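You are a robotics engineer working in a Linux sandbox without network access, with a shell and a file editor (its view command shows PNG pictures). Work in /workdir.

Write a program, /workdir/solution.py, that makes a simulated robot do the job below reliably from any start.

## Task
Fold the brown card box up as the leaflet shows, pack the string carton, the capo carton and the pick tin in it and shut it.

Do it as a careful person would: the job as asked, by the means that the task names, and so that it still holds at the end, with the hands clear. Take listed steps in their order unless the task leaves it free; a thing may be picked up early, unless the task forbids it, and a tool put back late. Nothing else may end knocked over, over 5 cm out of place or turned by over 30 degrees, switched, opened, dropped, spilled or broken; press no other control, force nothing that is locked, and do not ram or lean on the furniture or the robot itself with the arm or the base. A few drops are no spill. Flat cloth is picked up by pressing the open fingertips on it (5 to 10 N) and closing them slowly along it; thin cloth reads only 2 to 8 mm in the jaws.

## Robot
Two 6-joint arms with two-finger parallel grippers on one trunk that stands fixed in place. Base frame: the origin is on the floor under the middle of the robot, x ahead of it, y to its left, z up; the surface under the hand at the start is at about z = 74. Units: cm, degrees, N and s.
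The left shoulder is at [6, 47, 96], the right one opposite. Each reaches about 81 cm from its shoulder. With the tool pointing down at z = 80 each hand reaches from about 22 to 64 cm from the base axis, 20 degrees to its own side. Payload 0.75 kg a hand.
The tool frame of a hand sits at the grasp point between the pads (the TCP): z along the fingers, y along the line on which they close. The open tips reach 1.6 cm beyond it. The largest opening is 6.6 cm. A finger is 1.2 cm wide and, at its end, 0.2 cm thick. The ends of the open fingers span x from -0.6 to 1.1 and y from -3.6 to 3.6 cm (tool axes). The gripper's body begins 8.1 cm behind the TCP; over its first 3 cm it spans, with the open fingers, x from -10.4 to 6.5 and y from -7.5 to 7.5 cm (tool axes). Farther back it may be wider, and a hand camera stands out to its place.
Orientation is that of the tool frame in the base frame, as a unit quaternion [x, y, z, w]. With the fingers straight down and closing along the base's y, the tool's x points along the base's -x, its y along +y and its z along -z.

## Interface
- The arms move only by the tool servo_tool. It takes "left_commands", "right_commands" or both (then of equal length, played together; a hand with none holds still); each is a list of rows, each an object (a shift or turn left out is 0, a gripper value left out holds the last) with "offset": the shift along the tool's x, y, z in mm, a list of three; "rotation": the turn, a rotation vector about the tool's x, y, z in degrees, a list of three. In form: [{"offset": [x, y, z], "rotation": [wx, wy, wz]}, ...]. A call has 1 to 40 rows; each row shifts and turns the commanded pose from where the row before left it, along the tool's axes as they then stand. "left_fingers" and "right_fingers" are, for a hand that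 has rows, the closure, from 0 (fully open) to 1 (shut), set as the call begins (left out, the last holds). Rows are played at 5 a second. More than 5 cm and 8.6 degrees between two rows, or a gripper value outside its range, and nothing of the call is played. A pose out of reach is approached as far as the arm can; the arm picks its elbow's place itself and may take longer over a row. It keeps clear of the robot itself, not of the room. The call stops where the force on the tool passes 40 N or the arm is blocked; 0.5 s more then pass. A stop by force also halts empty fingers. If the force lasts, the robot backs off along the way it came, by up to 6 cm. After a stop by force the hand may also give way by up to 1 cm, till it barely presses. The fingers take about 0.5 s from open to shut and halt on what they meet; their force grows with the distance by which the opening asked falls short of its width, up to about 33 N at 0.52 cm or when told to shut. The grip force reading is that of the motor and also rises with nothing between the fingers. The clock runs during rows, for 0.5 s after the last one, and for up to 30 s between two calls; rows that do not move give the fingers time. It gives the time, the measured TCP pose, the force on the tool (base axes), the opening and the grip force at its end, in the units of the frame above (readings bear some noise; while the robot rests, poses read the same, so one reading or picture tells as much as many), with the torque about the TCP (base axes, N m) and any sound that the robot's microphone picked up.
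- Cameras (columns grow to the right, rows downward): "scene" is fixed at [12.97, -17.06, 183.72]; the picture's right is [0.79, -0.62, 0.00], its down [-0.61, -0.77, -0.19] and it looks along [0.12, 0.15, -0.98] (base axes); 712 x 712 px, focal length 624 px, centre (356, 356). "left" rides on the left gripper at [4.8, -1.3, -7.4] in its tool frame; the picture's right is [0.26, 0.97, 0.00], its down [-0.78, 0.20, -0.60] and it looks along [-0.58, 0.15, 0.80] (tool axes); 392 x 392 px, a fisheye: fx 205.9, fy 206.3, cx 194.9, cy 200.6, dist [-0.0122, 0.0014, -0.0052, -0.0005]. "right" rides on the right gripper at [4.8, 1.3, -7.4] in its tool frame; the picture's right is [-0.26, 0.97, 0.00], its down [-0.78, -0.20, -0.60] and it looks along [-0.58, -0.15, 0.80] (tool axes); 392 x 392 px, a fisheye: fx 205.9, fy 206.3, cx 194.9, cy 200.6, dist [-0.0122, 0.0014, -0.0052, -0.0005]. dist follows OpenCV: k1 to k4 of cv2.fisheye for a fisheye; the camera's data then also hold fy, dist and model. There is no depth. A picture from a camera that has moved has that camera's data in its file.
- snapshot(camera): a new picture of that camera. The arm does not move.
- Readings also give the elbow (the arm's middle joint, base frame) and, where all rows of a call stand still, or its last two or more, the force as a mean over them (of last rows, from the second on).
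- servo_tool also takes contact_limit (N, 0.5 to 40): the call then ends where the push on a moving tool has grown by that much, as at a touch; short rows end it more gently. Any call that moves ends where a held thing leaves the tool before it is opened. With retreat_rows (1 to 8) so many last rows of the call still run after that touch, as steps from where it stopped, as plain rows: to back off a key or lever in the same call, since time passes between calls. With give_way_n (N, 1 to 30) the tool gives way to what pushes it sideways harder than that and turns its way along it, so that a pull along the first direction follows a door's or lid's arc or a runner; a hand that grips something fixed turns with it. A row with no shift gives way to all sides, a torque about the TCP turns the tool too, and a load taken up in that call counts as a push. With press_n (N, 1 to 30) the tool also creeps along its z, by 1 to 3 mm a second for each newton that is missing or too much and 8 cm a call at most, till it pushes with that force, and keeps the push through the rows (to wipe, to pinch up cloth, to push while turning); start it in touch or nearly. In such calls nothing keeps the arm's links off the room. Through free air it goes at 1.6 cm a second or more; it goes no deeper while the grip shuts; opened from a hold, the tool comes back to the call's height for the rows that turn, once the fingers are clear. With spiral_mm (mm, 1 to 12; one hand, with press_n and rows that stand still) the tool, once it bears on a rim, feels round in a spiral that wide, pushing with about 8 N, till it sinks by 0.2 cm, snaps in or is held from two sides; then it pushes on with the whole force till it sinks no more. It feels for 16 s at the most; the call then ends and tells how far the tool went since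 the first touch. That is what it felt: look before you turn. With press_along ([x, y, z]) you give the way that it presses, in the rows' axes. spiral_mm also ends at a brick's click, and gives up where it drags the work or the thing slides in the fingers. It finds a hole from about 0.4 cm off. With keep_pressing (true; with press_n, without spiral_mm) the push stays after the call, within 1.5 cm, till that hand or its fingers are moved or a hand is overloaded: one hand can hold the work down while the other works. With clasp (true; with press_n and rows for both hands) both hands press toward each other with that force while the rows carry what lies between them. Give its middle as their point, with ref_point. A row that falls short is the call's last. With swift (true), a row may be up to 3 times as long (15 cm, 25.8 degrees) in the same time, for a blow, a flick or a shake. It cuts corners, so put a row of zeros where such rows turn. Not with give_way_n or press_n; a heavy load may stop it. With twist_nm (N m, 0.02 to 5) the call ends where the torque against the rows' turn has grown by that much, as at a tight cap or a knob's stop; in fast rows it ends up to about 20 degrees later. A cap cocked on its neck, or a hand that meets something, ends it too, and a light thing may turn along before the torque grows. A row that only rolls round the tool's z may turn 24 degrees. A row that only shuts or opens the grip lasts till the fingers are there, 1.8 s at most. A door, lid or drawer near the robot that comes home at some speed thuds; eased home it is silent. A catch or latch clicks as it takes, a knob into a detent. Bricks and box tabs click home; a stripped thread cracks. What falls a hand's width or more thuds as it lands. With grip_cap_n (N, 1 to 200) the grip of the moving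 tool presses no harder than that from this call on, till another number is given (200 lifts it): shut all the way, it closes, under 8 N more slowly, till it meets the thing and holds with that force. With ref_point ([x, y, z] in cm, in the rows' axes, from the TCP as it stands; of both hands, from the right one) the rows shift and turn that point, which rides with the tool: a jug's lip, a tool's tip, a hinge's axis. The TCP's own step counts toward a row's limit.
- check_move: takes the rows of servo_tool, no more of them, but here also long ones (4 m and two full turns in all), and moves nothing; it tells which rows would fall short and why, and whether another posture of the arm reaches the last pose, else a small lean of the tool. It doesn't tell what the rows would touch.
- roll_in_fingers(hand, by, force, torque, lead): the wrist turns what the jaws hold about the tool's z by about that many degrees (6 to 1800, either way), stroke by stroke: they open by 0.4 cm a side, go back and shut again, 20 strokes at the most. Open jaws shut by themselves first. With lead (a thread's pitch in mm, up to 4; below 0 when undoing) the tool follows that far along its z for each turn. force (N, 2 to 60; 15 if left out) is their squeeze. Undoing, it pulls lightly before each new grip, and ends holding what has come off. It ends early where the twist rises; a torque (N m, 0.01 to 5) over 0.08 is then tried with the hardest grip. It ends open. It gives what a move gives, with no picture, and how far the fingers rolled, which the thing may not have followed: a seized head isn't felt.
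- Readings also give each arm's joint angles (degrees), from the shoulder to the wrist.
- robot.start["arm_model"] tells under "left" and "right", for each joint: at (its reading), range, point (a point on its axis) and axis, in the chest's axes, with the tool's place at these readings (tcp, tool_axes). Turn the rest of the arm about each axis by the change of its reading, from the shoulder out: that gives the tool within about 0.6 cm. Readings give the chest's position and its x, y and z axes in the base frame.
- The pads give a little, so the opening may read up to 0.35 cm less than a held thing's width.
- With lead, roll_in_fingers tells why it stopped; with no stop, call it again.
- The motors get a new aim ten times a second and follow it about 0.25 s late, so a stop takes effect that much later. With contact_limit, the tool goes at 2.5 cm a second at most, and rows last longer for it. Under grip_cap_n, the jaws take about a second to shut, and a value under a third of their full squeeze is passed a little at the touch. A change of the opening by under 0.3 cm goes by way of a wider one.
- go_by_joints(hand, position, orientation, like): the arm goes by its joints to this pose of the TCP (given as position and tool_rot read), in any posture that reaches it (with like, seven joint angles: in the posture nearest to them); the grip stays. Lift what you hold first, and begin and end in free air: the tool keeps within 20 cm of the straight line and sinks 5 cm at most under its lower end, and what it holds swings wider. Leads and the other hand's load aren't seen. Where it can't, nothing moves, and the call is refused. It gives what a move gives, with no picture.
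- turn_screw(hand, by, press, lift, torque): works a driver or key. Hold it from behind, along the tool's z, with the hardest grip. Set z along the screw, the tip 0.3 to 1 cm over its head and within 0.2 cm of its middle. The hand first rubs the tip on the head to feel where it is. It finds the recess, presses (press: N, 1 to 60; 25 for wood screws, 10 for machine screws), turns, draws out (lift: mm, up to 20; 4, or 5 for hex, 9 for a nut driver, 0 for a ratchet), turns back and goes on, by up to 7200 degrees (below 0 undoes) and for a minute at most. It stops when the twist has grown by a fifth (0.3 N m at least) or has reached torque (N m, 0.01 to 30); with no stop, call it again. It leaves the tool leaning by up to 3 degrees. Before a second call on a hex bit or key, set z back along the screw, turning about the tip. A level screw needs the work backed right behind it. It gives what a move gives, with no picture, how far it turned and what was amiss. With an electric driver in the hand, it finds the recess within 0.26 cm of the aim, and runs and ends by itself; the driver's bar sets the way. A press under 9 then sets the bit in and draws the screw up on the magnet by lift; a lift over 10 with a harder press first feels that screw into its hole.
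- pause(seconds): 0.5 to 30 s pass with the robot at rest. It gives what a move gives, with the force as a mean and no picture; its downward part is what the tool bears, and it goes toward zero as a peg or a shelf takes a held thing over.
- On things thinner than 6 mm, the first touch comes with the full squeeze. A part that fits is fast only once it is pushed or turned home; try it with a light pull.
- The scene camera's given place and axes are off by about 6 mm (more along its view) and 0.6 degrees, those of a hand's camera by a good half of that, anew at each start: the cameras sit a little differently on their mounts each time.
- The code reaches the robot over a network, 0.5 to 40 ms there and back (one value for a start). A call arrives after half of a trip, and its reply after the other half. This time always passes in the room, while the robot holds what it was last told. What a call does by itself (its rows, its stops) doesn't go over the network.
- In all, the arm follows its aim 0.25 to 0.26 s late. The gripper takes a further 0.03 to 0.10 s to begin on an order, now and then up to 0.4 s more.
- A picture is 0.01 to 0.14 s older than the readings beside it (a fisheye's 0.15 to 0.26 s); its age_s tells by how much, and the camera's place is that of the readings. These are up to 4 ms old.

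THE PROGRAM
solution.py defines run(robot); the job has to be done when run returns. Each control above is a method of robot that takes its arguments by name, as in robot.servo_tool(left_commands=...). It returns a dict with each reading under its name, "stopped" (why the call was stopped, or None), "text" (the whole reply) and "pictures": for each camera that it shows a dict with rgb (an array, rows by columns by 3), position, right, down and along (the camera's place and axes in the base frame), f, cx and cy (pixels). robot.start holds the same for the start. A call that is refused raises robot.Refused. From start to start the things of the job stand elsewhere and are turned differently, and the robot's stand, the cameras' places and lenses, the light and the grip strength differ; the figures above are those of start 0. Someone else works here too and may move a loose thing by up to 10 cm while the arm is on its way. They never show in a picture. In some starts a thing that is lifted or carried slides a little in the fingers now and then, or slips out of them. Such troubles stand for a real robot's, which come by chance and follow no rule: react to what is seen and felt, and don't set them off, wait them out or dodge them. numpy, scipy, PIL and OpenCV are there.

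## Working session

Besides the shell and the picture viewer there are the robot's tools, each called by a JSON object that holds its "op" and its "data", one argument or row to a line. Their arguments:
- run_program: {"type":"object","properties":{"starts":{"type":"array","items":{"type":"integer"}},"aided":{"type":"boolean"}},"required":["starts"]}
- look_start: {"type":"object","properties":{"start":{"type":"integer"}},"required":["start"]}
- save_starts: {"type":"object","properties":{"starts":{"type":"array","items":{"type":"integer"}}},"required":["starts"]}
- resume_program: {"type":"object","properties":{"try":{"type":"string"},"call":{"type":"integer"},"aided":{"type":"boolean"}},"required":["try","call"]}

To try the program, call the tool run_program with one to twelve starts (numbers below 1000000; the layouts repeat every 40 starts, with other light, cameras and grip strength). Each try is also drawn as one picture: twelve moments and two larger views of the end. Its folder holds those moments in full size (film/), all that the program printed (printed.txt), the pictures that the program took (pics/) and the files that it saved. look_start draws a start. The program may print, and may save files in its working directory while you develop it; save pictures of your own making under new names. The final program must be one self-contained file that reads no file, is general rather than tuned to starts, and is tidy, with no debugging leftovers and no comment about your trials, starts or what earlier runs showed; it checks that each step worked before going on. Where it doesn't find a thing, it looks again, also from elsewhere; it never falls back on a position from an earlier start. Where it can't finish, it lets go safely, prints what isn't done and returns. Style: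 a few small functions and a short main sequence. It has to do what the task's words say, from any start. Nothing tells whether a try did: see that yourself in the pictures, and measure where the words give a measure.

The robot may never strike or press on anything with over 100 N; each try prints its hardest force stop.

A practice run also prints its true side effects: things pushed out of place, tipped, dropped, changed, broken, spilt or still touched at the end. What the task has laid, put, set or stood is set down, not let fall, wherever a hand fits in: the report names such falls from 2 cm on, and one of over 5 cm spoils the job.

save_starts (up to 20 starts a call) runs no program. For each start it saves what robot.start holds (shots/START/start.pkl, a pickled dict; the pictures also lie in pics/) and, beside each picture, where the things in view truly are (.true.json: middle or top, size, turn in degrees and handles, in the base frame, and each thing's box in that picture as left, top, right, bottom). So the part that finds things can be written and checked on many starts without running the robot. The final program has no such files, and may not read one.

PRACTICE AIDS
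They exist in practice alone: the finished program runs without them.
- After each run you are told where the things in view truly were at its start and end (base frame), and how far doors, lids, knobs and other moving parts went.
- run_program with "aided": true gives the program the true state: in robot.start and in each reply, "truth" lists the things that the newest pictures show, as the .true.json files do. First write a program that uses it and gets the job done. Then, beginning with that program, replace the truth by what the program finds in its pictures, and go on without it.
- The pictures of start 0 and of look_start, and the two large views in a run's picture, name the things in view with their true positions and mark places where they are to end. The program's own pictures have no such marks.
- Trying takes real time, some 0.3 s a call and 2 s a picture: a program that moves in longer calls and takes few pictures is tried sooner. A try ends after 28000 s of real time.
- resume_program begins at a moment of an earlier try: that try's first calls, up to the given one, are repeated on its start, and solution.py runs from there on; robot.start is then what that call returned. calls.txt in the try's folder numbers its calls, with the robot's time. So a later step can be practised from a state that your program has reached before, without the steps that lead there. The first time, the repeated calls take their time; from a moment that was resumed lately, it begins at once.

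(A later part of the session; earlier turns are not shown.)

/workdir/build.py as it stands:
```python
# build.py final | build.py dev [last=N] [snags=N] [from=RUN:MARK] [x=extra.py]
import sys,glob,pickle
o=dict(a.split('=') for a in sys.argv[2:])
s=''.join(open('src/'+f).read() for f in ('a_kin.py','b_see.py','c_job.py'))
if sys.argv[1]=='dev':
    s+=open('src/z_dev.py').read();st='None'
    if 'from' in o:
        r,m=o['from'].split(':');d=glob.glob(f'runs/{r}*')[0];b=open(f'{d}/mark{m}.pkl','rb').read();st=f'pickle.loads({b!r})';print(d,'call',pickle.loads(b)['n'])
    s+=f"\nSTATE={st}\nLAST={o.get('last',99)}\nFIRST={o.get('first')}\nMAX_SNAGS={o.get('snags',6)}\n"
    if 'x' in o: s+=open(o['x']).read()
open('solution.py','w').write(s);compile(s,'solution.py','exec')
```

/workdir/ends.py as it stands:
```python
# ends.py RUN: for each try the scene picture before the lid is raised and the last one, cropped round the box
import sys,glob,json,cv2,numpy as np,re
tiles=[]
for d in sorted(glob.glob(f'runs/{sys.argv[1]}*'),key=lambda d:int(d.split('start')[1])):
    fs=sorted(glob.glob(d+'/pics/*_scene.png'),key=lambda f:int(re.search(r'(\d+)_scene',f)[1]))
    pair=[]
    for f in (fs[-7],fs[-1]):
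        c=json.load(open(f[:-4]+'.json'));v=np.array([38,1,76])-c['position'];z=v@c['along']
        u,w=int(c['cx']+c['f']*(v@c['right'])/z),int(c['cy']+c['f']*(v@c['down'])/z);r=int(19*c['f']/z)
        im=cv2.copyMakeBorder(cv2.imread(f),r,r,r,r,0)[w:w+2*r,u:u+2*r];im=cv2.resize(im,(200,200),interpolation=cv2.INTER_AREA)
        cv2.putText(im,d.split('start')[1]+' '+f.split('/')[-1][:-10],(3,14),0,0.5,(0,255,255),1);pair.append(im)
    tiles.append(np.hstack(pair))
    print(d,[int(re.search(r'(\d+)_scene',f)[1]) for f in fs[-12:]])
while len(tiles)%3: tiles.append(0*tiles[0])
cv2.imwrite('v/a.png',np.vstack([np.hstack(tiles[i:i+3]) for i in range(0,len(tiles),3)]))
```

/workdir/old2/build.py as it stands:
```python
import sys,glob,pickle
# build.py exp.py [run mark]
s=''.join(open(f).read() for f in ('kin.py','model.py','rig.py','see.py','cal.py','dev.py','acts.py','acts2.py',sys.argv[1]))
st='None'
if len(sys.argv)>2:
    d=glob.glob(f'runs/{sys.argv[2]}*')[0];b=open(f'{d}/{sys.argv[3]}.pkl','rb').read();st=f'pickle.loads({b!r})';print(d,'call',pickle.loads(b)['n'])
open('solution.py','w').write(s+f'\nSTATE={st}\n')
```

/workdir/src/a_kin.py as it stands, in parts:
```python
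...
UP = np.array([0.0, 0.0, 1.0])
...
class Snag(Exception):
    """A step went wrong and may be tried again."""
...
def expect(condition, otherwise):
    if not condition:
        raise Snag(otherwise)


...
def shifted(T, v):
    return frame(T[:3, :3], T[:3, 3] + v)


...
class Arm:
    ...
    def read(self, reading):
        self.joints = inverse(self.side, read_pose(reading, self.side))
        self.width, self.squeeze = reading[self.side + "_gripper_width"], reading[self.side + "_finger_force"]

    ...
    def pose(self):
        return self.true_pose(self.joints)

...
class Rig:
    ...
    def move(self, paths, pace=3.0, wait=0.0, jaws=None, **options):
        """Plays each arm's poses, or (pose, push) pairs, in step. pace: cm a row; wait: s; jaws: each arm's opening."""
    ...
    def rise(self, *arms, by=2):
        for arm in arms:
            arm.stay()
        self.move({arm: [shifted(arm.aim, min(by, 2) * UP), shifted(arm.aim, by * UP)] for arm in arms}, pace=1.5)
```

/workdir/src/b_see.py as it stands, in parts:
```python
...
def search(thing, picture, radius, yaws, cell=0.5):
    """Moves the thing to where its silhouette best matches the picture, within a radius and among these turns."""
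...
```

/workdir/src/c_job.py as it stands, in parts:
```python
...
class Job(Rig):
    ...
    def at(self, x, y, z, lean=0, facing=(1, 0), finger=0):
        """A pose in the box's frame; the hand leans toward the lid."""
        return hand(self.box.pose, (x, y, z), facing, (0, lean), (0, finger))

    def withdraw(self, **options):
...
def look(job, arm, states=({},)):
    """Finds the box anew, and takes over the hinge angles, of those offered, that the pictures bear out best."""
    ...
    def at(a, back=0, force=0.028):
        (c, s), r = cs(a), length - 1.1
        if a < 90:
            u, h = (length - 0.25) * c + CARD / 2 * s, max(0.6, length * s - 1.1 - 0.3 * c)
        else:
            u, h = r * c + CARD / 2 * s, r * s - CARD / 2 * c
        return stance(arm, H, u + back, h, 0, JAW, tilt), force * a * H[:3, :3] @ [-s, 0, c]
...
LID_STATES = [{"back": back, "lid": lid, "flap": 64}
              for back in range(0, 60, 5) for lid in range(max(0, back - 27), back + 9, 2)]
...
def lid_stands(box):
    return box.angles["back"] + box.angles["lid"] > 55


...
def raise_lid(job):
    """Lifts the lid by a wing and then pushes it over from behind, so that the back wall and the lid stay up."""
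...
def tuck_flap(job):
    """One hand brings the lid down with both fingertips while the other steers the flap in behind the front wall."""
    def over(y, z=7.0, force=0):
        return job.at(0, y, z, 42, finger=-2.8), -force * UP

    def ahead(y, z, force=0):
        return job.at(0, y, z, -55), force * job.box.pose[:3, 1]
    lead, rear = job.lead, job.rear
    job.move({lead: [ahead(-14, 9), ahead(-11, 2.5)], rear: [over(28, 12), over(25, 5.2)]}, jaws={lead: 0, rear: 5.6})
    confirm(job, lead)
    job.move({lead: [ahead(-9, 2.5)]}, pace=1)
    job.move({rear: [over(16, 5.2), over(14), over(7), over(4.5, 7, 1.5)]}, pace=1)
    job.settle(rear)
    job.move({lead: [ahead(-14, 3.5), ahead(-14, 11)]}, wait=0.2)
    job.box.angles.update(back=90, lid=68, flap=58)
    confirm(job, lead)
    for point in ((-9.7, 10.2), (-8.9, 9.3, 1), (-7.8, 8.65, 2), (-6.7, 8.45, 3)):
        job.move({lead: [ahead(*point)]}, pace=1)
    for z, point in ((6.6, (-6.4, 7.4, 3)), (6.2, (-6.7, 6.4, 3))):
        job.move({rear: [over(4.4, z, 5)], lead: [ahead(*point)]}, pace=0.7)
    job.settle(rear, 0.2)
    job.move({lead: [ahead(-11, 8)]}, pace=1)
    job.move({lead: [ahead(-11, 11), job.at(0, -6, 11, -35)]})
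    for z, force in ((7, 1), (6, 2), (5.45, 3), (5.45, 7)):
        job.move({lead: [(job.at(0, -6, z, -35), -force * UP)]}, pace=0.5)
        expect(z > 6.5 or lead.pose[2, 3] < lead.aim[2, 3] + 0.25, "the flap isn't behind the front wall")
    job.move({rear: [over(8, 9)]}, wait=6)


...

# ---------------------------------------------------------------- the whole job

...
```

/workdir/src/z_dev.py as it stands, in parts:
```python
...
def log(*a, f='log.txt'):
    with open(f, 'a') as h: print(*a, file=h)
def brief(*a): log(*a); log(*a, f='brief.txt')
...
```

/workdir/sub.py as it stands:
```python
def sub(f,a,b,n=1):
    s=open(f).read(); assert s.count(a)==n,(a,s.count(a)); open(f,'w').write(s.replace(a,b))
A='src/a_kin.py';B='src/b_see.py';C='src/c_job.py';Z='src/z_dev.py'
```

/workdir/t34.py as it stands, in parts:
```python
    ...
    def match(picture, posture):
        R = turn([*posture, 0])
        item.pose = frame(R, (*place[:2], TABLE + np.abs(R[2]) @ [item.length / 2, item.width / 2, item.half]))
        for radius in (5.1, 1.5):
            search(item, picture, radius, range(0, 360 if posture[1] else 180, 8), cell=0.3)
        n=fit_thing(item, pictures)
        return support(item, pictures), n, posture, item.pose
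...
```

View /workdir/v/a.png

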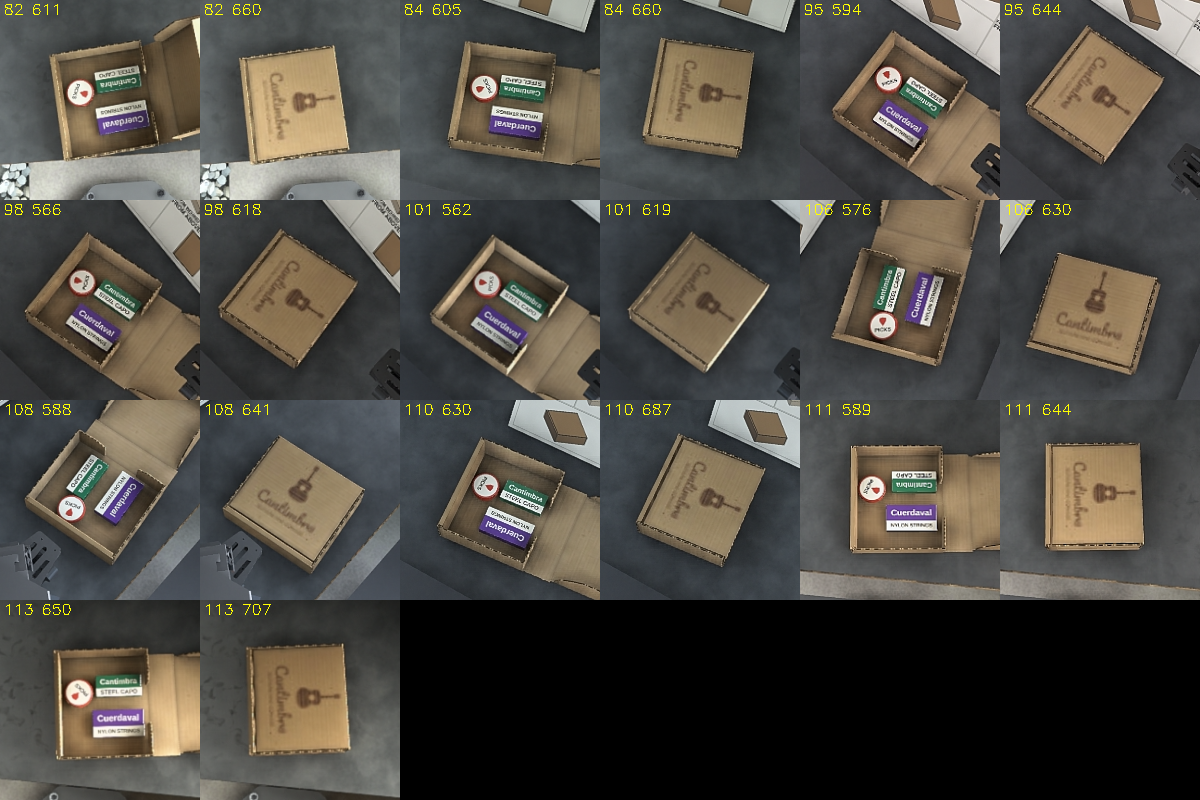

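```bash
cd /workdir && python3 - <<'E'
import cv2,numpy as np
d='runs/087_start82/pics/'
a=[cv2.resize(cv2.imread(d+f'{n}_scene.png')[330:530,170:370],(300,300)) for n in (614,621,635,643)]
b=[cv2.resize(cv2.imread(d+f'{n}_left.png'),(300,300),interpolation=cv2.INTER_AREA) for n in (615,622,636,644)]
cv2.imwrite('v/b.png',np.vstack([np.hstack(a),np.hstack(b)]))
E
```

```text
(no output)
```

View /workdir/v/b.png

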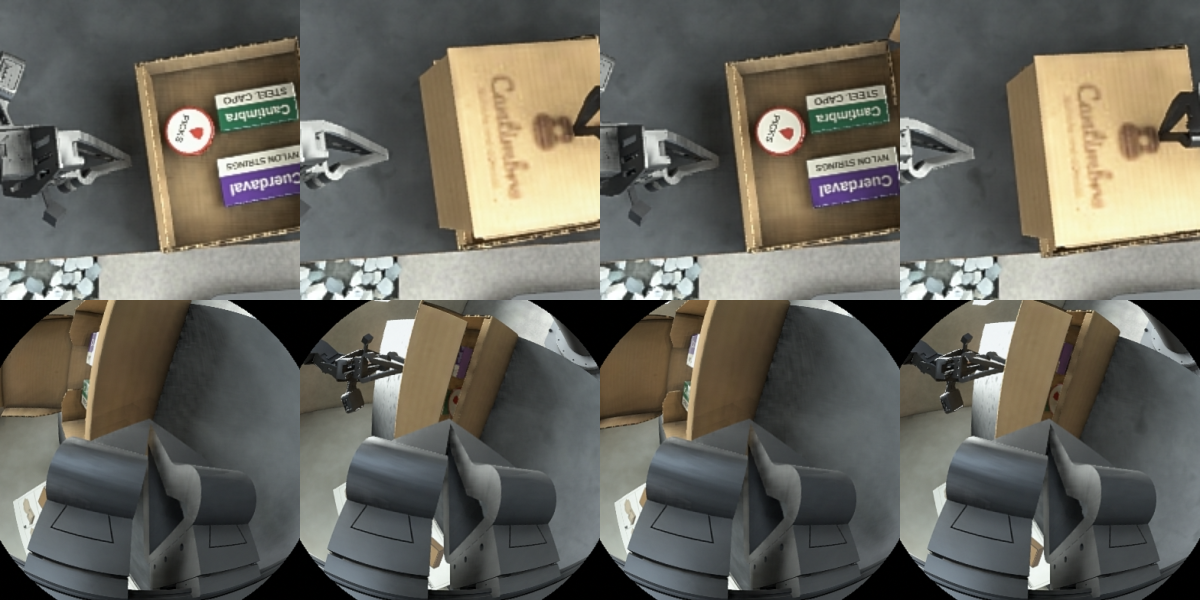

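{"op": "run_program", "data": {
  "starts": [94,105,83,91,96,107,112,115,116,117]
}}

```text
start 94: the simulator could not run this start; take another

start 105: the simulator could not run this start; take another

start 83: the simulator could not run this start; take another

start 91: the simulator could not run this start; take another

start 96: the simulator could not run this start; take another

start 107: the simulator could not run this start; take another

start 112: the simulator could not run this start; take another

start 115: the simulator could not run this start; take another

start 116: the simulator could not run this start; take another

start 117: the simulator could not run this start; take another
```

```bash
cd /workdir; ls -d runs/08[7-9]* | tail -12; cmp solution.py runs/087_start82/solution.py && echo same file; sed -n '584,603p' runs/087_start82/calls.txt
```

```text
runs/087_start95
runs/087_start98
runs/088_start105
runs/088_start107
runs/088_start112
runs/088_start115
runs/088_start116
runs/088_start117
runs/088_start83
runs/088_start91
runs/088_start94
runs/088_start96
same file
584 1164.1 s servo_tool
585 1165.0 s servo_tool
586 1166.0 s servo_tool
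587 1167.7 s servo_tool
588 1167.8 s snapshot
589 1167.8 s snapshot
590 1169.6 s servo_tool
591 1171.0 s servo_tool
592 1171.9 s servo_tool
593 1173.5 s servo_tool
594 1174.6 s servo_tool
595 1177.8 s servo_tool
596 1178.5 s go_by_joints
597 1181.7 s servo_tool
598 1182.5 s go_by_joints
599 1182.5 s snapshot
600 1182.5 s snapshot
601 1191.3 s servo_tool
602 1191.3 s snapshot
603 1191.4 s snapshot
```

{"op": "run_program", "data": {
  "starts": [134,145,123,131,136]
}}

```text
start 134: the program ran to its end; ended at 1143 s after 586 calls; force stops 0; side effects: none; picture: runs/089_start134/film.png
truly, at the start (base frame, cm): brown card box middle [35.9, -5.9, 74.1], turned -12.0 degrees; string carton middle [45.7, -42.0, 74.8], turned -5.0 degrees; brown card box inside top [35.9, -5.7, 74.3], turned -12.0 degrees; capo carton middle [44.6, -32.0, 74.8], turned 171.0 degrees; pick tin middle [24.2, 37.5, 74.8], turned 167.0 degrees; brown card box right front ear middle [45.6, -19.4, 74.1], turned to -0.0 degrees (shut 90.0, open 0.0); brown card box inner wall middle [32.3, -22.7, 74.1], turned to -0.0 degrees (shut 90.0, open 0.0); brown card box wall top middle [32.9, -19.9, 74.1], turned to -0.0 degrees (shut 90.0, open 0.0); brown card box front wall middle [33.6, -16.9, 74.1], turned to -0.0 degrees (shut 90.0, open 0.0); brown card box right side middle [48.0, -8.4, 74.1], turned to 0.0 degrees (shut 90.0, open 0.0); brown card box left back ear middle [26.2, 7.7, 74.1], turned to 0.0 degrees (shut 90.0, open 0.0); brown card box back wall middle [38.3, 5.2, 74.1], turned to -0.0 degrees (shut 90.0, open 0.0); brown card box left side middle [23.9, -3.3, 74.1], turned to 0.0 degrees (shut 90.0, open 0.0); brown card box left lid wing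 middle [29.5, 18.5, 74.1], turned to 0.0 degrees (shut 90.0, open 0.0); leaflet middle [66.6, -5.9, 87.3], turned -91.0 degrees; brown card box lid middle [40.5, 15.8, 74.1], turned to 0.0 degrees (shut 90.0, open 0.0)
truly, at the end (base frame, cm): brown card box middle [38.6, -2.2, 74.1], turned -8.0 degrees; string carton middle [34.7, -3.5, 75.1], turned 82.0 degrees; brown card box inside top [38.6, -2.0, 74.3], turned -8.0 degrees; capo carton middle [41.8, -4.9, 75.1], turned 82.0 degrees; pick tin middle [41.7, 2.4, 75.1], turned 73.0 degrees; brown card box wall top middle [37.4, -10.4, 79.5], turned to 79.7 degrees (shut 90.0, open 0.0); brown card box left front ear middle [30.8, -9.5, 76.8], turned to 89.6 degrees (shut 90.0, open 0.0); brown card box front wall middle [37.4, -10.8, 76.8], turned to 89.6 degrees (shut 90.0, open 0.0); brown card box inner wall middle [37.5, -10.0, 77.0], turned to 99.4 degrees (shut 90.0, open 0.0); brown card box lid flap middle [37.5, -9.6, 76.8], turned to 85.9 degrees (shut 90.0, open 0.0); brown card box left back ear middle [33.1, 7.0, 76.8], turned to 89.9 degrees (shut 90.0, open 0.0); brown card box back wall middle [39.8, 6.5, 76.8], turned to 87.7 degrees (shut 90.0, open 0.0); brown card box lid middle [38.7, -1.5, 79.2], turned to 93.9 degrees (shut 90.0, open 0.0); brown card box left lid wing middle [29.5, -0.5, 77.1], turned to 89.9 degrees (shut 90.0, open 0.0); brown card box left side middle [29.0, -0.8, 76.8], turned to 89.7 degrees (shut 90.0, open 0.0); brown card box right back ear middle [46.4, 5.2, 76.8], turned to 89.5 degrees (shut 90.0, open 0.0)
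truly, parts that move: brown card box right front ear turns from 90 (shut) to 0 (open) degrees: -0 at the start, -35.2 to 151.5 on the way, 89.6 at the end; brown card box inner wall turns from 90 (shut) to 0 (open) degrees: -0 at the start, -0 to 125.8 on the way, 99.4 at the end; brown card box wall top turns from 90 (shut) to 0 (open) degrees: -0 at the start, -0.4 to 81.8 on the way, 79.7 at the end; brown card box front wall turns from 90 (shut) to 0 (open) degrees: -0 at the start, -0.3 to 90.6 on the way, 89.6 at the end; brown card box right side turns from 90 (shut) to 0 (open) degrees: 0 at the start, 0 to 148.7 on the way, 88.7 at the end; brown card box left back ear turns from 90 (shut) to 0 (open) degrees: 0 at the start, -58.9 to 154.2 on the way, 89.9 at the end; brown card box back wall turns from 90 (shut) to 0 (open) degrees: -0 at the start, -2 to 90.5 on the way, 87.7 at the end; brown card box left side turns from 90 (shut) to 0 (open) degrees: 0 at the start, 0 to 154.9 on the way, 89.7 at the end

start 145: the program ran to its end; ended at 1312 s after 683 calls; force stops 0; side effects: none; picture: runs/089_start145/film.png
truly, at the start (base frame, cm): brown card box middle [33.7, 2.7, 74.1], turned -3.0 degrees; string carton middle [33.0, -28.5, 74.8], turned -39.0 degrees; brown card box inside top [33.7, 2.8, 74.3], turned -3.0 degrees; capo carton middle [52.5, -23.6, 74.8], turned -113.0 degrees; pick tin middle [29.6, 43.8, 74.8], turned 123.0 degrees; brown card box inner wall middle [32.7, -14.6, 74.1], turned to -0.0 degrees (shut 90.0, open 0.0); brown card box back wall middle [34.4, 14.0, 74.1], turned to -0.0 degrees (shut 90.0, open 0.0); brown card box right front ear middle [45.3, -9.3, 74.1], turned to -0.0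 degrees (shut 90.0, open 0.0); brown card box wall top middle [32.9, -11.6, 74.1], turned to -0.0 degrees (shut 90.0, open 0.0); brown card box left back ear middle [22.1, 14.6, 74.1], turned to 0.0 degrees (shut 90.0, open 0.0); brown card box front wall middle [33.0, -8.6, 74.1], turned to -0.0 degrees (shut 90.0, open 0.0); brown card box lid middle [35.0, 24.8, 74.1], turned to 0.0 degrees (shut 90.0, open 0.0); brown card box right back ear middle [46.6, 13.2, 74.1], turned to 0.0 degrees (shut 90.0, open 0.0); brown card box left side middle [21.4, 3.4, 74.1], turned to 0.0 degrees (shut 90.0, open 0.0); brown card box left lid wing middle [23.8, 25.8, 74.1], turned to 0.0 degrees (shut 90.0, open 0.0); brown card box right side middle [46.0, 1.9, 74.1], turned to 0.0 degrees (shut 90.0, open 0.0)
truly, at the end (base frame, cm): brown card box middle [38.0, -1.4, 74.1], turned -4.0 degrees; string carton middle [34.3, -3.6, 75.1], turned 86.0 degrees; brown card box inside top [38.1, -1.2, 74.3], turned -4.0 degrees; capo carton middle [41.6, -4.5, 75.1], turned 86.0 degrees; pick tin middle [40.9, 3.6, 75.1], turned 28.0 degrees; brown card box wall top middle [37.5, -9.7, 79.5], turned to 79.9 degrees (shut 90.0, open 0.0); brown card box left front ear middle [30.8, -9.3, 76.8], turned to 89.6 degrees (shut 90.0, open 0.0); brown card box front wall middle [37.5, -10.1, 76.8], turned to 89.6 degrees (shut 90.0, open 0.0); brown card box inner wall middle [37.5, -9.4, 77.0], turned to 99.2 degrees (shut 90.0, open 0.0); brown card box lid flap middle [37.5, -8.9, 76.8], turned to 86.1 degrees (shut 90.0, open 0.0); brown card box left back ear middle [31.9, 7.4, 76.8], turned to 90.1 degrees (shut 90.0, open 0.0); brown card box back wall middle [38.6, 7.3,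 76.8], turned to 87.8 degrees (shut 90.0, open 0.0); brown card box lid middle [38.1, -0.7, 79.2], turned to 93.7 degrees (shut 90.0, open 0.0); brown card box right back ear middle [45.3, 6.5, 76.8], turned to 89.8 degrees (shut 90.0, open 0.0); brown card box left side middle [28.4, -0.7, 76.8], turned to 89.7 degrees (shut 90.0, open 0.0); brown card box left lid wing middle [28.9, -0.4, 77.2], turned to 90.8 degrees (shut 90.0, open 0.0)
truly, parts that move: brown card box inner wall turns from 90 (shut) to 0 (open) degrees: -0 at the start, -0 to 126 on the way, 99.2 at the end; brown card box back wall turns from 90 (shut) to 0 (open) degrees: -0 at the start, -2.9 to 90.5 on the way, 87.8 at the end; brown card box right front ear turns from 90 (shut) to 0 (open) degrees: -0 at the start, -29.3 to 150.6 on the way, 89.6 at the end; brown card box wall top turns from 90 (shut) to 0 (open) degrees: -0 at the start, -0.8 to 82.3 on the way, 79.9 at the end; brown card box left back ear turns from 90 (shut) to 0 (open) degrees: 0 at the start, -54.3 to 156.2 on the way, 90.1 at the end; brown card box front wall turns from 90 (shut) to 0 (open) degrees: -0 at the start, -0.3 to 91 on the way, 89.6 at the end; brown card box lid turns from 90 (shut) to 0 (open) degrees: 0 at the start, -0.8 to 93.7 on the way, 93.7 at the end; brown card box right back ear turns from 90 (shut) to 0 (open) degrees: 0 at the start, -29.2 to 153.5 on the way, 89.8 at the end

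start 123: the program ran to its end; ended at 1196 s after 636 calls; force stops 0; side effects: none; picture: runs/089_start123/film.png
truly, at the start (base frame, cm): brown card box middle [43.8, 5.5, 74.1], turned 160.0 degrees; string carton middle [37.6, -41.6, 74.8], turned -175.0 degrees; brown card box inside top [43.8, 5.3, 74.3], turned 160.0 degrees; capo carton middle [56.2, -35.4, 74.8], turned -117.0 degrees; pick tin middle [35.1, 37.0, 74.8], turned 98.0 degrees; brown card box right side middle [32.3, 9.8, 74.1], turned to 0.0 degrees (shut 90.0, open 0.0); brown card box right front ear middle [36.2, 20.3, 74.1], turned to -0.0 degrees (shut 90.0, open 0.0); brown card box lid middle [36.1, -15.2, 74.1], turned to 0.0 degrees (shut 90.0, open 0.0); brown card box right back ear middle [28.4, -0.7, 74.1], turned to 0.0 degrees (shut 90.0, open 0.0); brown card box lid flap middle [32.5, -24.9, 74.1], turned to 0.0 degrees (shut 90.0, open 0.0); brown card box left lid wing middle [46.5, -19.5, 74.1], turned to 0.0 degrees (shut 90.0, open 0.0); brown card box front wall middle [47.8, 16.1, 74.1], turned to -0.0 degrees (shut 90.0, open 0.0); brown card box back wall middle [39.9, -5.1, 74.1], turned to -0.0 degrees (shut 90.0, open 0.0); brown card box wall top middle [48.8, 18.9, 74.1], turned to -0.0 degrees (shut 90.0, open 0.0); brown card box right lid wing middle [25.4, -11.6, 74.1], turned to 0.0 degrees (shut 90.0, open 0.0); brown card box inner wall middle [49.9, 21.7, 74.1], turned to -0.0 degrees (shut 90.0, open 0.0)
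truly, at the end (base frame, cm): brown card box middle [38.4, 1.6, 74.1], turned -173.0 degrees; brown card box inside top [38.4, 1.4, 74.3], turned -173.0 degrees; brown card box wall top middle [37.4, 9.8, 79.5], turned to 78.4 degrees (shut 90.0, open 0.0); brown card box front wall middle [37.4, 10.2, 76.8], turned to 89.6 degrees (shut 90.0, open 0.0); brown card box inner wall middle [37.4, 9.5, 77.0], turned to 100.7 degrees (shut 90.0, open 0.0); brown card box right back ear middle [32.8, -7.5, 76.8], turned to 90.0 degrees (shut 90.0, open 0.0); brown card box back wall middle [39.5, -7.1, 76.8], turned to 87.8 degrees (shut 90.0, open 0.0); brown card box lid middle [38.5, 0.9, 79.2], turned to 94.1 degrees (shut 90.0, open 0.0); brown card box right lid wing middle [29.4, 0.0, 77.1], turned to 90.7 degrees (shut 90.0, open 0.0); brown card box right side middle [28.8, 0.4, 76.8], turned to 89.7 degrees (shut 90.0, open 0.0); brown card box left side middle [48.0, 2.7, 76.8], turned to 89.7 degrees (shut 90.0, open 0.0)
truly, parts that move: brown card box right side turns from 90 (shut) to 0 (open) degrees: 0 at the start, 0 to 149.7 on the way, 89.7 at the end; brown card box right front ear turns from 90 (shut) to 0 (open) degrees: -0 at the start, -39.9 to 152.1 on the way, 89.6 at the end; brown card box lid turns from 90 (shut) to 0 (open) degrees: 0 at the start, -0.9 to 94.3 on the way, 94.1 at the end; brown card box right back ear turns from 90 (shut) to 0 (open) degrees: 0 at the start, -39.9 to 155.4 on the way, 90 at the end; brown card box lid flap turns from 90 (shut) to 0 (open) degrees: 0 at the start, 0 to 124.3 on the way, 85.7 at the end; brown card box left lid wing turns from 90 (shut) to 0 (open) degrees: 0 at the start, 0 to 165.1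 on the way, 92.9 at the end; brown card box front wall turns from 90 (shut) to 0 (open) degrees: -0 at the start, -0.3 to 90.9 on the way, 89.6 at the end; brown card box back wall turns from 90 (shut) to 0 (open) degrees: -0 at the start, -1.6 to 90.6 on the way, 87.8 at the end

start 131: the program ran to its end; ended at 1169 s after 587 calls; force stops 0; side effects: none; picture: runs/089_start131/film.png
truly, at the start (base frame, cm): brown card box middle [42.5, 4.8, 74.1], turned 179.0 degrees; string carton middle [41.0, -37.5, 74.8], turned -4.0 degrees; brown card box inside top [42.5, 4.6, 74.3], turned 179.0 degrees; capo carton middle [52.6, -52.4, 74.8], turned -153.0 degrees; pick tin middle [36.6, 37.0, 74.8], turned 78.0 degrees; brown card box right side middle [30.2, 5.0, 74.1], turned to 0.0 degrees (shut 90.0, open 0.0); brown card box lid flap middle [41.9, -27.7, 74.1], turned to 0.0 degrees (shut 90.0, open 0.0); brown card box right front ear middle [30.4, 16.3, 74.1], turned to -0.0 degrees (shut 90.0, open 0.0); brown card box lid middle [42.1, -17.3, 74.1], turned to 0.0 degrees (shut 90.0, open 0.0); brown card box front wall middle [42.7, 16.1, 74.1], turned to -0.0 degrees (shut 90.0, open 0.0); brown card box right lid wing middle [30.8, -17.5, 74.1], turned to 0.0 degrees (shut 90.0, open 0.0); brown card box wall top middle [42.8, 19.1, 74.1], turned to -0.0 degrees (shut 90.0, open 0.0); brown card box right back ear middle [30.0, -6.2, 74.1], turned to 0.0 degrees (shut 90.0, open 0.0); brown card box left lid wing middle [53.3, -17.9, 74.1], turned to 0.0 degrees (shut 90.0, open 0.0); brown card box inner wall middle [42.8, 22.0, 74.1], turned to -0.0 degrees (shut 90.0, open 0.0); brown card box back wall middle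 [42.3, -6.5, 74.1], turned to -0.0 degrees (shut 90.0, open 0.0)
truly, at the end (base frame, cm): brown card box middle [38.0, 1.6, 74.1], turned -175.0 degrees; brown card box inside top [38.1, 1.5, 74.3], turned -175.0 degrees; brown card box wall top middle [37.2, 10.0, 79.5], turned to 80.0 degrees (shut 90.0, open 0.0); brown card box front wall middle [37.2, 10.3, 76.8], turned to 89.6 degrees (shut 90.0, open 0.0); brown card box inner wall middle [37.3, 9.6, 77.0], turned to 99.1 degrees (shut 90.0, open 0.0); brown card box lid flap middle [37.3, 9.1, 77.1], turned to 87.0 degrees (shut 90.0, open 0.0); brown card box right back ear middle [32.1, -7.3, 76.8], turned to 89.5 degrees (shut 90.0, open 0.0); brown card box back wall middle [38.9, -7.1, 76.8], turned to 87.6 degrees (shut 90.0, open 0.0); brown card box lid middle [38.1, 0.9, 79.4], turned to 92.8 degrees (shut 90.0, open 0.0); brown card box right lid wing middle [28.9, 0.4, 77.3], turned to 90.8 degrees (shut 90.0, open 0.0); brown card box right side middle [28.4, 0.7, 76.8], turned to 89.5 degrees (shut 90.0, open 0.0); brown card box left side middle [47.7, 2.6, 76.8], turned to 89.5 degrees (shut 90.0, open 0.0)
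truly, parts that move: brown card box right side turns from 90 (shut) to 0 (open) degrees: 0 at the start, 0 to 147.9 on the way, 89.5 at the end; brown card box lid flap turns from 90 (shut) to 0 (open) degrees: 0 at the start, 0 to 124 on the way, 87 at the end; brown card box right front ear turns from 90 (shut) to 0 (open) degrees: -0 at the start, -32.8 to 151.8 on the way, 89.6 at the end; brown card box lid turns from 90 (shut) to 0 (open) degrees: 0 at the start, -0.8 to 92.8 on the way, 92.8 at the end; brown card box front wall turns from 90 (shut) to 0 (open) degrees: -0 at the start, -3.1 to 91 on the way, 89.6 at the end; brown card box right lid wing turns from 90 (shut) to 0 (open) degrees: 0 at the start, 0 to 162.2 on the way, 90.8 at the end; brown card box wall top turns from 90 (shut) to 0 (open) degrees: -0 at the start, -0.1 to 81.6 on the way, 80 at the end; brown card box right back ear turns from 90 (shut) to 0 (open) degrees: 0 at the start, -32.7 to 155.4 on the way, 89.5 at the end

start 136: the program ran to its end; ended at 1537 s after 775 calls; force stops 0; side effects: none; picture: runs/089_start136/film.png
truly, at the start (base frame, cm): brown card box middle [45.0, 5.3, 74.1], turned 168.0 degrees; string carton middle [37.2, -41.7, 74.8], turned 23.0 degrees; brown card box inside top [45.0, 5.1, 74.3], turned 168.0 degrees; capo carton middle [51.8, -40.0, 74.8], turned 154.0 degrees; pick tin middle [48.0, 35.5, 74.8], turned -82.0 degrees; brown card box right front ear middle [35.2, 18.8, 74.1], turned to -0.0 degrees (shut 90.0, open 0.0); brown card box front wall middle [47.3, 16.4, 74.1], turned to -0.0 degrees (shut 90.0, open 0.0); brown card box right side middle [32.9, 7.8, 74.1], turned to 0.0 degrees (shut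 90.0, open 0.0); brown card box wall top middle [47.9, 19.3, 74.1], turned to -0.0 degrees (shut 90.0, open 0.0); brown card box inner wall middle [48.5, 22.2, 74.1], turned to -0.0 degrees (shut 90.0, open 0.0); brown card box right back ear middle [30.6, -3.2, 74.1], turned to 0.0 degrees (shut 90.0, open 0.0); brown card box left front ear middle [59.3, 13.8, 74.1], turned to -0.0 degrees (shut 90.0, open 0.0); brown card box back wall middle [42.7, -5.8, 74.1], turned to -0.0 degrees (shut 90.0, open 0.0); brown card box left side middle [57.0, 2.8, 74.1], turned to 0.0 degrees (shut 90.0, open 0.0); brown card box lid flap middle [38.3, -26.5, 74.1], turned to 0.0 degrees (shut 90.0, open 0.0); brown card box lid middle [40.5, -16.3, 74.1], turned to 0.0 degrees (shut 90.0, open 0.0)
truly, at the end (base frame, cm): brown card box middle [37.8, 1.4, 74.1], turned -175.0 degrees; brown card box inside top [37.8, 1.2, 74.3], turned -175.0 degrees; brown card box wall top middle [37.0, 9.7, 79.5], turned to 78.0 degrees (shut 90.0, open 0.0); brown card box front wall middle [37.0, 10.0, 76.8], turned to 89.6 degrees (shut 90.0, open 0.0); brown card box inner wall middle [37.1, 9.3, 77.0], turned to 101.1 degrees (shut 90.0, open 0.0); brown card box right back ear middle [31.9, -7.6, 76.8], turned to 89.5 degrees (shut 90.0, open 0.0); brown card box lid flap middle [37.1, 8.9, 76.7], turned to 85.8 degrees (shut 90.0, open 0.0); brown card box back wall middle [38.6, -7.4, 76.8], turned to 87.7 degrees (shut 90.0, open 0.0); brown card box lid middle [37.9, 0.7, 79.2], turned to 94.0 degrees (shut 90.0, open 0.0); brown card box right side middle [28.2, 0.5, 76.8], turned to 89.6 degrees (shut 90.0, open 0.0); brown card box right lid wing middle [28.7, 0.1, 77.1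], turned to 91.1 degrees (shut 90.0, open 0.0); brown card box left side middle [47.4, 2.3, 76.8], turned to 89.6 degrees (shut 90.0, open 0.0)
truly, parts that move: brown card box right front ear turns from 90 (shut) to 0 (open) degrees: -0 at the start, -49.1 to 151.5 on the way, 90.1 at the end; brown card box front wall turns from 90 (shut) to 0 (open) degrees: -0 at the start, -0.3 to 91.3 on the way, 89.6 at the end; brown card box right side turns from 90 (shut) to 0 (open) degrees: 0 at the start, 0 to 152.1 on the way, 89.6 at the end; brown card box wall top turns from 90 (shut) to 0 (open) degrees: -0 at the start, -1 to 81 on the way, 78 at the end; brown card box inner wall turns from 90 (shut) to 0 (open) degrees: -0 at the start, -0 to 127 on the way, 101.1 at the end; brown card box right back ear turns from 90 (shut) to 0 (open) degrees: 0 at the start, -49 to 155.2 on the way, 89.5 at the end; brown card box left front ear turns from 90 (shut) to 0 (open) degrees: -0 at the start, -27.9 to 153.6 on the way, 89.6 at the end; brown card box back wall turns from 90 (shut) to 0 (open) degrees: -0 at the start, -2.3 to 90.6 on the way, 87.7 at the end
The box isn't packed and shut: the lid's wing isn't in the jaws.
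```

```bash
cd /workdir; python3 ends.py 089; ls runs/089_start136/pics | grep scene.png | sed 's/_scene.png//' | tail -32 | tr '\n' ' '; ls runs/089_start136/film; cat runs/089_start136/pics/$(ls runs/089_start136/pics | grep left.json | tail -1)
```

```text
runs/089_start123 [584, 588, 592, 595, 600, 611, 620, 623, 638, 641, 649, 669]
runs/089_start131 [537, 546, 556, 560, 564, 567, 573, 585, 594, 597, 604, 621]
runs/089_start134 [519, 538, 550, 554, 558, 561, 566, 577, 586, 589, 597, 617]
runs/089_start136 [689, 694, 711, 716, 725, 734, 744, 749, 765, 770, 788, 793]
runs/089_start145 [631, 640, 649, 653, 657, 660, 666, 678, 687, 690, 698, 718]
513 525 534 538 547 556 560 564 567 572 583 592 595 602 632 637 655 660 670 679 689 694 711 716 725 734 744 749 765 770 788 793 00_0s.png
01_183s.png
02_512s.png
03_762s.png
04_859s.png
05_994s.png
06_1110s.png
07_1177s.png
08_1276s.png
09_1343s.png
10_1453s.png
11_1537s.png
{"position": [25.54, 25.82, 107.35], "right": [-0.2624, 0.9649, 0.0007], "down": [0.7839, 0.2128, 0.5833], "along": [0.5627, 0.1536, -0.8123], "f": 205.9, "cx": 194.9, "cy": 200.6, "fy": 206.3, "dist": [-0.0122, 0.0014, -0.0052, -0.0005], "model": "fisheye", "age_s": 0.208}
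```

View /workdir/runs/089_start136/film.png

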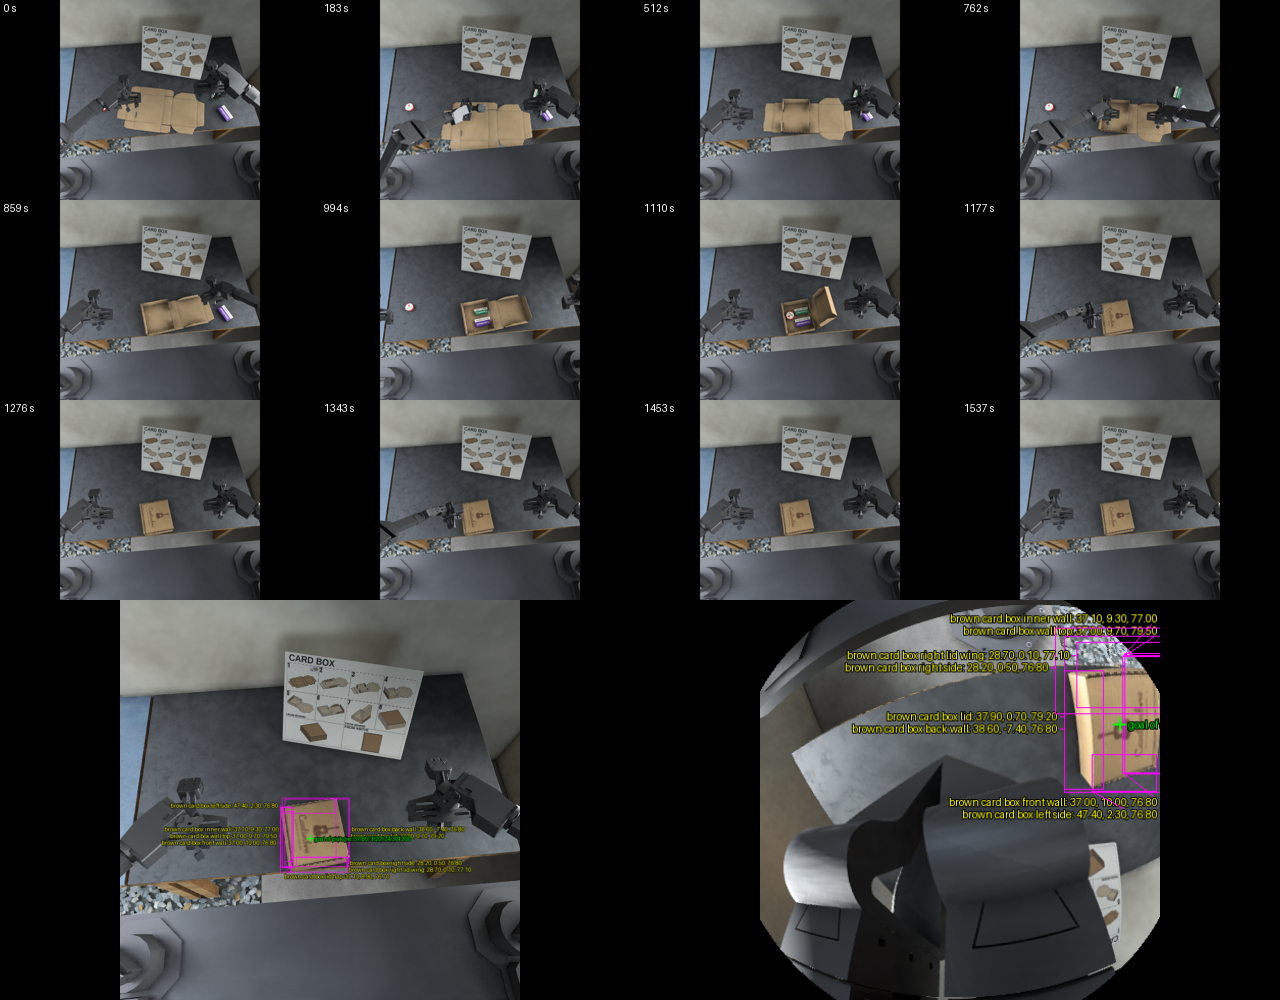

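```bash
cd /workdir && awk '$2>1125 && $2<1172 {printf "%s:%s:%s ", $1, $2-p, substr($4,1,4)} {p=$2}' runs/089_start136/calls.txt; echo; echo; tail -26 runs/089_start131/calls.txt | awk '{printf "%s:%s:%s ", $1, $2-p, substr($4,1,4); p=$2}'; echo; echo; for f in $(grep -l "^--- 15" runs/07[3-9]*/log.txt runs/08*/log.txt); do awk '/^--- 15/{on=1} on' $f | grep "tuck_flap:.* L\[" | grep -v " R\[" | tail -4 | python3 -c "
import sys,re
print('$f'[5:-8].ljust(12),' | '.join(re.search(r'e\[\S+ +\S+ +(\S+)\]',l)[1]+' '+' '.join(re.findall(r'lid=\d+',l)) for l in sys.stdin))"; done | awk '{printf "%-62s%s", $0, (NR%2?"":"\n")}'
```

```text
564:5.4:serv 565:0.9:serv 566:0.9:serv 567:1.8:serv 568:0:snap 569:0:snap 570:2:serv 571:1:serv 572:0.9:serv 573:1:serv 574:0.9:serv 575:0.9:serv 576:1:serv 577:0.9:serv 578:1.6:serv 579:1.7:serv 580:2.3:serv 581:1.2:serv 582:0.9:serv 583:1:serv 584:1:serv 585:1:serv 586:1.1:serv 587:1.4:serv 588:1.1:serv 589:1.1:serv 590:1:serv 591:1.7:serv 592:1.2:serv 593:1.1:serv 594:2.9:serv 595:0.8:go_b 596:3:serv 597:0.7:go_b 598:0:snap 599:0.1:snap 

562:1127.9:snap 563:0.1:snap 564:2.1:serv 565:5.1:serv 566:1:serv 567:0.9:serv 568:1.8:serv 569:0:snap 570:0.1:snap 571:2.6:serv 572:0.9:serv 573:1:serv 574:0.9:serv 575:0.9:serv 576:1:serv 577:1.5:serv 578:1.8:serv 579:2.3:serv 580:1.2:serv 581:0.9:serv 582:1:serv 583:6.9:serv 584:1.6:serv 585:5.7:serv 586:0:snap 587:0.1:snap 

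080_start38  -0.2 lid=85 | -0.36 lid=90 | -0.4 lid=92 | -0.52 081_start25                                                   
082_start13  0.01 lid=87 | -0.15 lid=91 | -0.39 lid=94 | -0.54 082_start17  -0.05 lid=86 | -0.11 lid=90 | -0.36 lid=92 | -0.47 
082_start34  0.14  | -0.07 lid=89 | -0.19 lid=91 | -0.55 lid=92082_start5   -0.13 lid=86 | -0.21 lid=91 | -0.32 lid=93 | -0.53 
082_start9   -0.26 lid=89 | -0.25 lid=92 | -0.38 lid=94 | -0.54 085_start11  0.06  | -0.08 lid=88 | -0.06 lid=90 | -0.55 lid=92
085_start12  -0.27  | -0.46 lid=92 | -0.5 lid=94 | -0.54      085_start16  0.09 lid=87 | -0.21 lid=91 | -0.31 lid=94 | -0.53 
085_start6   0.06 lid=87 | -0.06 lid=91 | -0.24 lid=94 | -0.53 
```

```bash
cd /workdir && python3 - <<'E'
from sub import *
s=open(C).read()
a=s.index('    job.move({lead: [ahead(-11, 8)]}, pace=1)'); b=s.index('# ---------------------------------------------------------------- the whole job')
new='''    job.move({lead: [ahead(-11, 8), ahead(-11, 11)]}, pace=1)


def press_lid(job):
    """Presses the tucked lid down, and holds it there a while with the other hand drawn back."""
    lead, rear = job.lead, job.rear
    job.move({lead: [job.at(0, -6, 11, -35)]}, jaws={lead: 0})
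    for z, force in ((7, 1), (6, 2), (5.45, 3), (5.45, 7)):
        job.move({lead: [(job.at(0, -6, z, -35), -force * UP)]}, pace=0.5)
        expect(z > 6.5 or lead.pose[2, 3] < lead.aim[2, 3] + 0.25, "the flap isn't behind the front wall")
    with suppress(Slip):
        job.move({rear: [shifted(rear.aim, job.box.pose[:3, :3] @ [0, 3.6, 2.8])]})
    job.move({rear: [rear.aim]}, wait=5.4)
    job.rise(lead, by=6)


TUCKED = [{"back": 88, "lid": lid, "flap": lid - 6} for lid in (92, 86, 80)]


def shut_lid(job):
    """Shuts the lid with its wings and flap inside the walls."""
    box = job.box
    job.withdraw()
    look(job, job.lead, TUCKED + LID_STATES)
    if not lid_stands(box):
        raise_lid(job)
    if box.angles["back"] < 75:
        tuck_flap(job)
    press_lid(job)
    job.withdraw(wait=3)
    box.angles.update(TUCKED[0])
    look(job, job.lead, TUCKED + LID_STATES)
    expect(box.angles["back"] + box.angles["lid"] > 174, "the lid doesn't stay shut")


'''
open(C,'w').write(s[:a]+new+s[b:])
E
grep -h "LOOK shut_lid" runs/07[3-9]*/brief.txt runs/08*/brief.txt | awk '/back (8|9)/' | sed 's/.*n=/n=/; s/moved.*err\[[^]]*\]//; s/cpu.*//' | awk '{printf "%-60s%s", $0, (NR%2?"":"\n")}'; echo; grep -h -A1 "left the tool" runs/07[3-9]*/log.txt runs/08*/log.txt | grep -o "^[0-9]* [a-z_]*:" | cut -d' ' -f2 | sort | uniq -c
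```

```text
n=506  back 88.0/87.7 lid 92.0/92.9 flap 86.0/86.9          n=489  back 86.9/87.7 lid 90.3/93.8 flap 86.0/86.0          
n=504  back 87.0/87.7 lid 89.4/93.1 flap 86.0/86.7          n=373  back 87.8/87.7 lid 92.0/93.6 flap 86.0/86.3          
n=487  back 88.0/87.7 lid 92.0/94.1 flap 86.0/85.7          n=509  back 88.2/87.7 lid 92.0/93.7 flap 86.0/86.1          
n=492  back 89.2/87.8 lid 92.1/94.1 flap 86.0/85.8          n=408  back 87.2/87.7 lid 89.9/93.7 flap 86.0/86.1          
n=494  back 87.1/87.7 lid 89.3/94.2 flap 86.0/85.6          n=488  back 87.6/87.7 lid 91.2/92.7 flap 86.0/87.0          
n=520  back 87.3/87.8 lid 92.0/94.4 flap 86.0/85.4          n=552  back 87.3/87.8 lid 94.2/94.0 flap 86.0/85.8          
n=366  back 88.6/87.7 lid 180.2/93.1 flap 86.0/86.7         n=544  back 87.3/87.8 lid 94.6/94.2 flap 86.0/85.6          
n=506  back 86.8/87.7 lid 89.8/93.9 flap 86.0/85.9          n=479  back 86.7/87.6 lid 91.3/92.6 flap 86.0/87.2          
n=427  back 87.3/87.7 lid 92.0/93.5 flap 86.0/86.3          n=498  back 88.0/87.7 lid 91.3/93.6 flap 86.0/86.2          
n=454  back 82.8/87.8 lid 93.6/94.5 flap 86.0/85.3          n=549  back 87.7/87.8 lid 89.4/94.5 flap 86.0/85.4          
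n=477  back 89.2/88.9 lid 91.7/93.0 flap 86.0/87.0          n=344  back 87.6/87.7 lid 92.0/93.7 flap 86.0/86.1          
n=469  back 88.5/87.7 lid 91.4/93.2 flap 86.0/86.6          n=495  back 89.3/87.7 lid 92.0/93.1 flap 86.0/86.7          
n=497  back 85.6/87.7 lid 90.4/93.1 flap 86.0/86.7          n=493  back 87.6/87.7 lid 141.2/93.4 flap 86.0/86.4         
n=517  back 86.9/87.6 lid 90.8/92.5 flap 86.0/87.2          n=523  back 87.1/87.8 lid 158.7/94.3 flap 86.0/85.5         
n=447  back 91.3/87.7 lid 92.0/93.7 flap 86.0/86.2          n=539  back 87.2/87.7 lid 89.6/93.4 flap 86.0/86.4          

      5 pack:
     14 prise:
      2 put:
      7 release:
     27 resume:
      1 roll_over_ears:
      2 roll_up:
```

```bash
cd /workdir && python3 - <<'E'
from sub import *
sub(C,'TUCKED = [{"back": 88, "lid": lid, "flap": lid - 6} for lid in (92, 86, 80)]','TUCKED = [{"back": 88, "lid": lid, "flap": 86} for lid in (92, 80)]')
import glob,re,collections
c=collections.defaultdict(list)
for f in glob.glob('runs/07[3-9]*/log.txt')+glob.glob('runs/08*/log.txt'):
    L=open(f).read().split('\n')
    for i,l in enumerate(L):
        if 'left the tool' in l and l.startswith('  !'):
            n=next(m for m in (re.match(r'\d+ (\w+):',x) for x in L[i+1:i+6]) if m and m[1]!='resume')
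            c[n[1]].append(f[5:-8].replace('_start','/'))
for k,v in c.items(): print(k,len(v),v[:7])
s=collections.Counter()
for f in glob.glob('runs/07[3-9]*/brief.txt')+glob.glob('runs/08*/brief.txt'):
    for m in set(re.findall(r"SNAG \d+ \w+\(.(.{0,42})",re.sub(r'row \d+ \(\w+ hand\)','',open(f).read()))): s[m.split("')")[0].split('")')[0]]+=1
print(s.most_common(22))
E
cat > x_tuck.py <<'E'
_press_lid = press_lid
FAULTS = []
def press_lid(job):
    if not FAULTS:
        FAULTS.append(1)
        if int(abs(job.arms[0].offset[0]) * 1000) % 3: raise Snag('dev: before the press')
        _press_lid(job); raise Snag('dev: after the press')
    _press_lid(job)
E
python3 build.py dev snags=10 x=x_tuck.py
```

```text
roll_over_ears 33 ['073/47', '073/47', '073/51', '074/32', '074/32', '073/46', '076/34']
prise 14 ['074/32', '073/63', '073/49', '073/49', '073/49', '073/52', '082/1']
pack 5 ['074/28', '074/28', '074/28', '074/28', '085/6']
put 2 ['074/19', '074/19']
roll_up 2 ['086/11', '086/14']
[('dev drop', 25), ('stopped in : the force on the tool passed ', 10), ("the far wing can't be lifted", 9), ("the string carton isn't under the hand", 7), ('the box has moved', 5), ("the capo carton isn't under the hand", 5), ("the string carton isn't in the hand", 4), ("the box isn't seen", 4), ('stopped in : the held thing left the tool;', 3), ("the front wall isn't in the jaws", 3), ("the near front ear isn't in the jaws", 2), ("the pick tin isn't in the hand", 2), ("the string carton isn't seen", 2), ('something is in the way of the capo carton', 2), ("the lid's wing isn't in the jaws", 2), ('a pose is out of reach', 2), ("the near wing can't be lifted", 1), ("the pick tin isn't under the hand", 1), ("the fingers don't get down beside the stri", 1), ("the fingers don't get down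 beside the capo", 1), ('the pick tin lies too close to a wall', 1), ('the capo carton lies too close to a wall', 1)]
```

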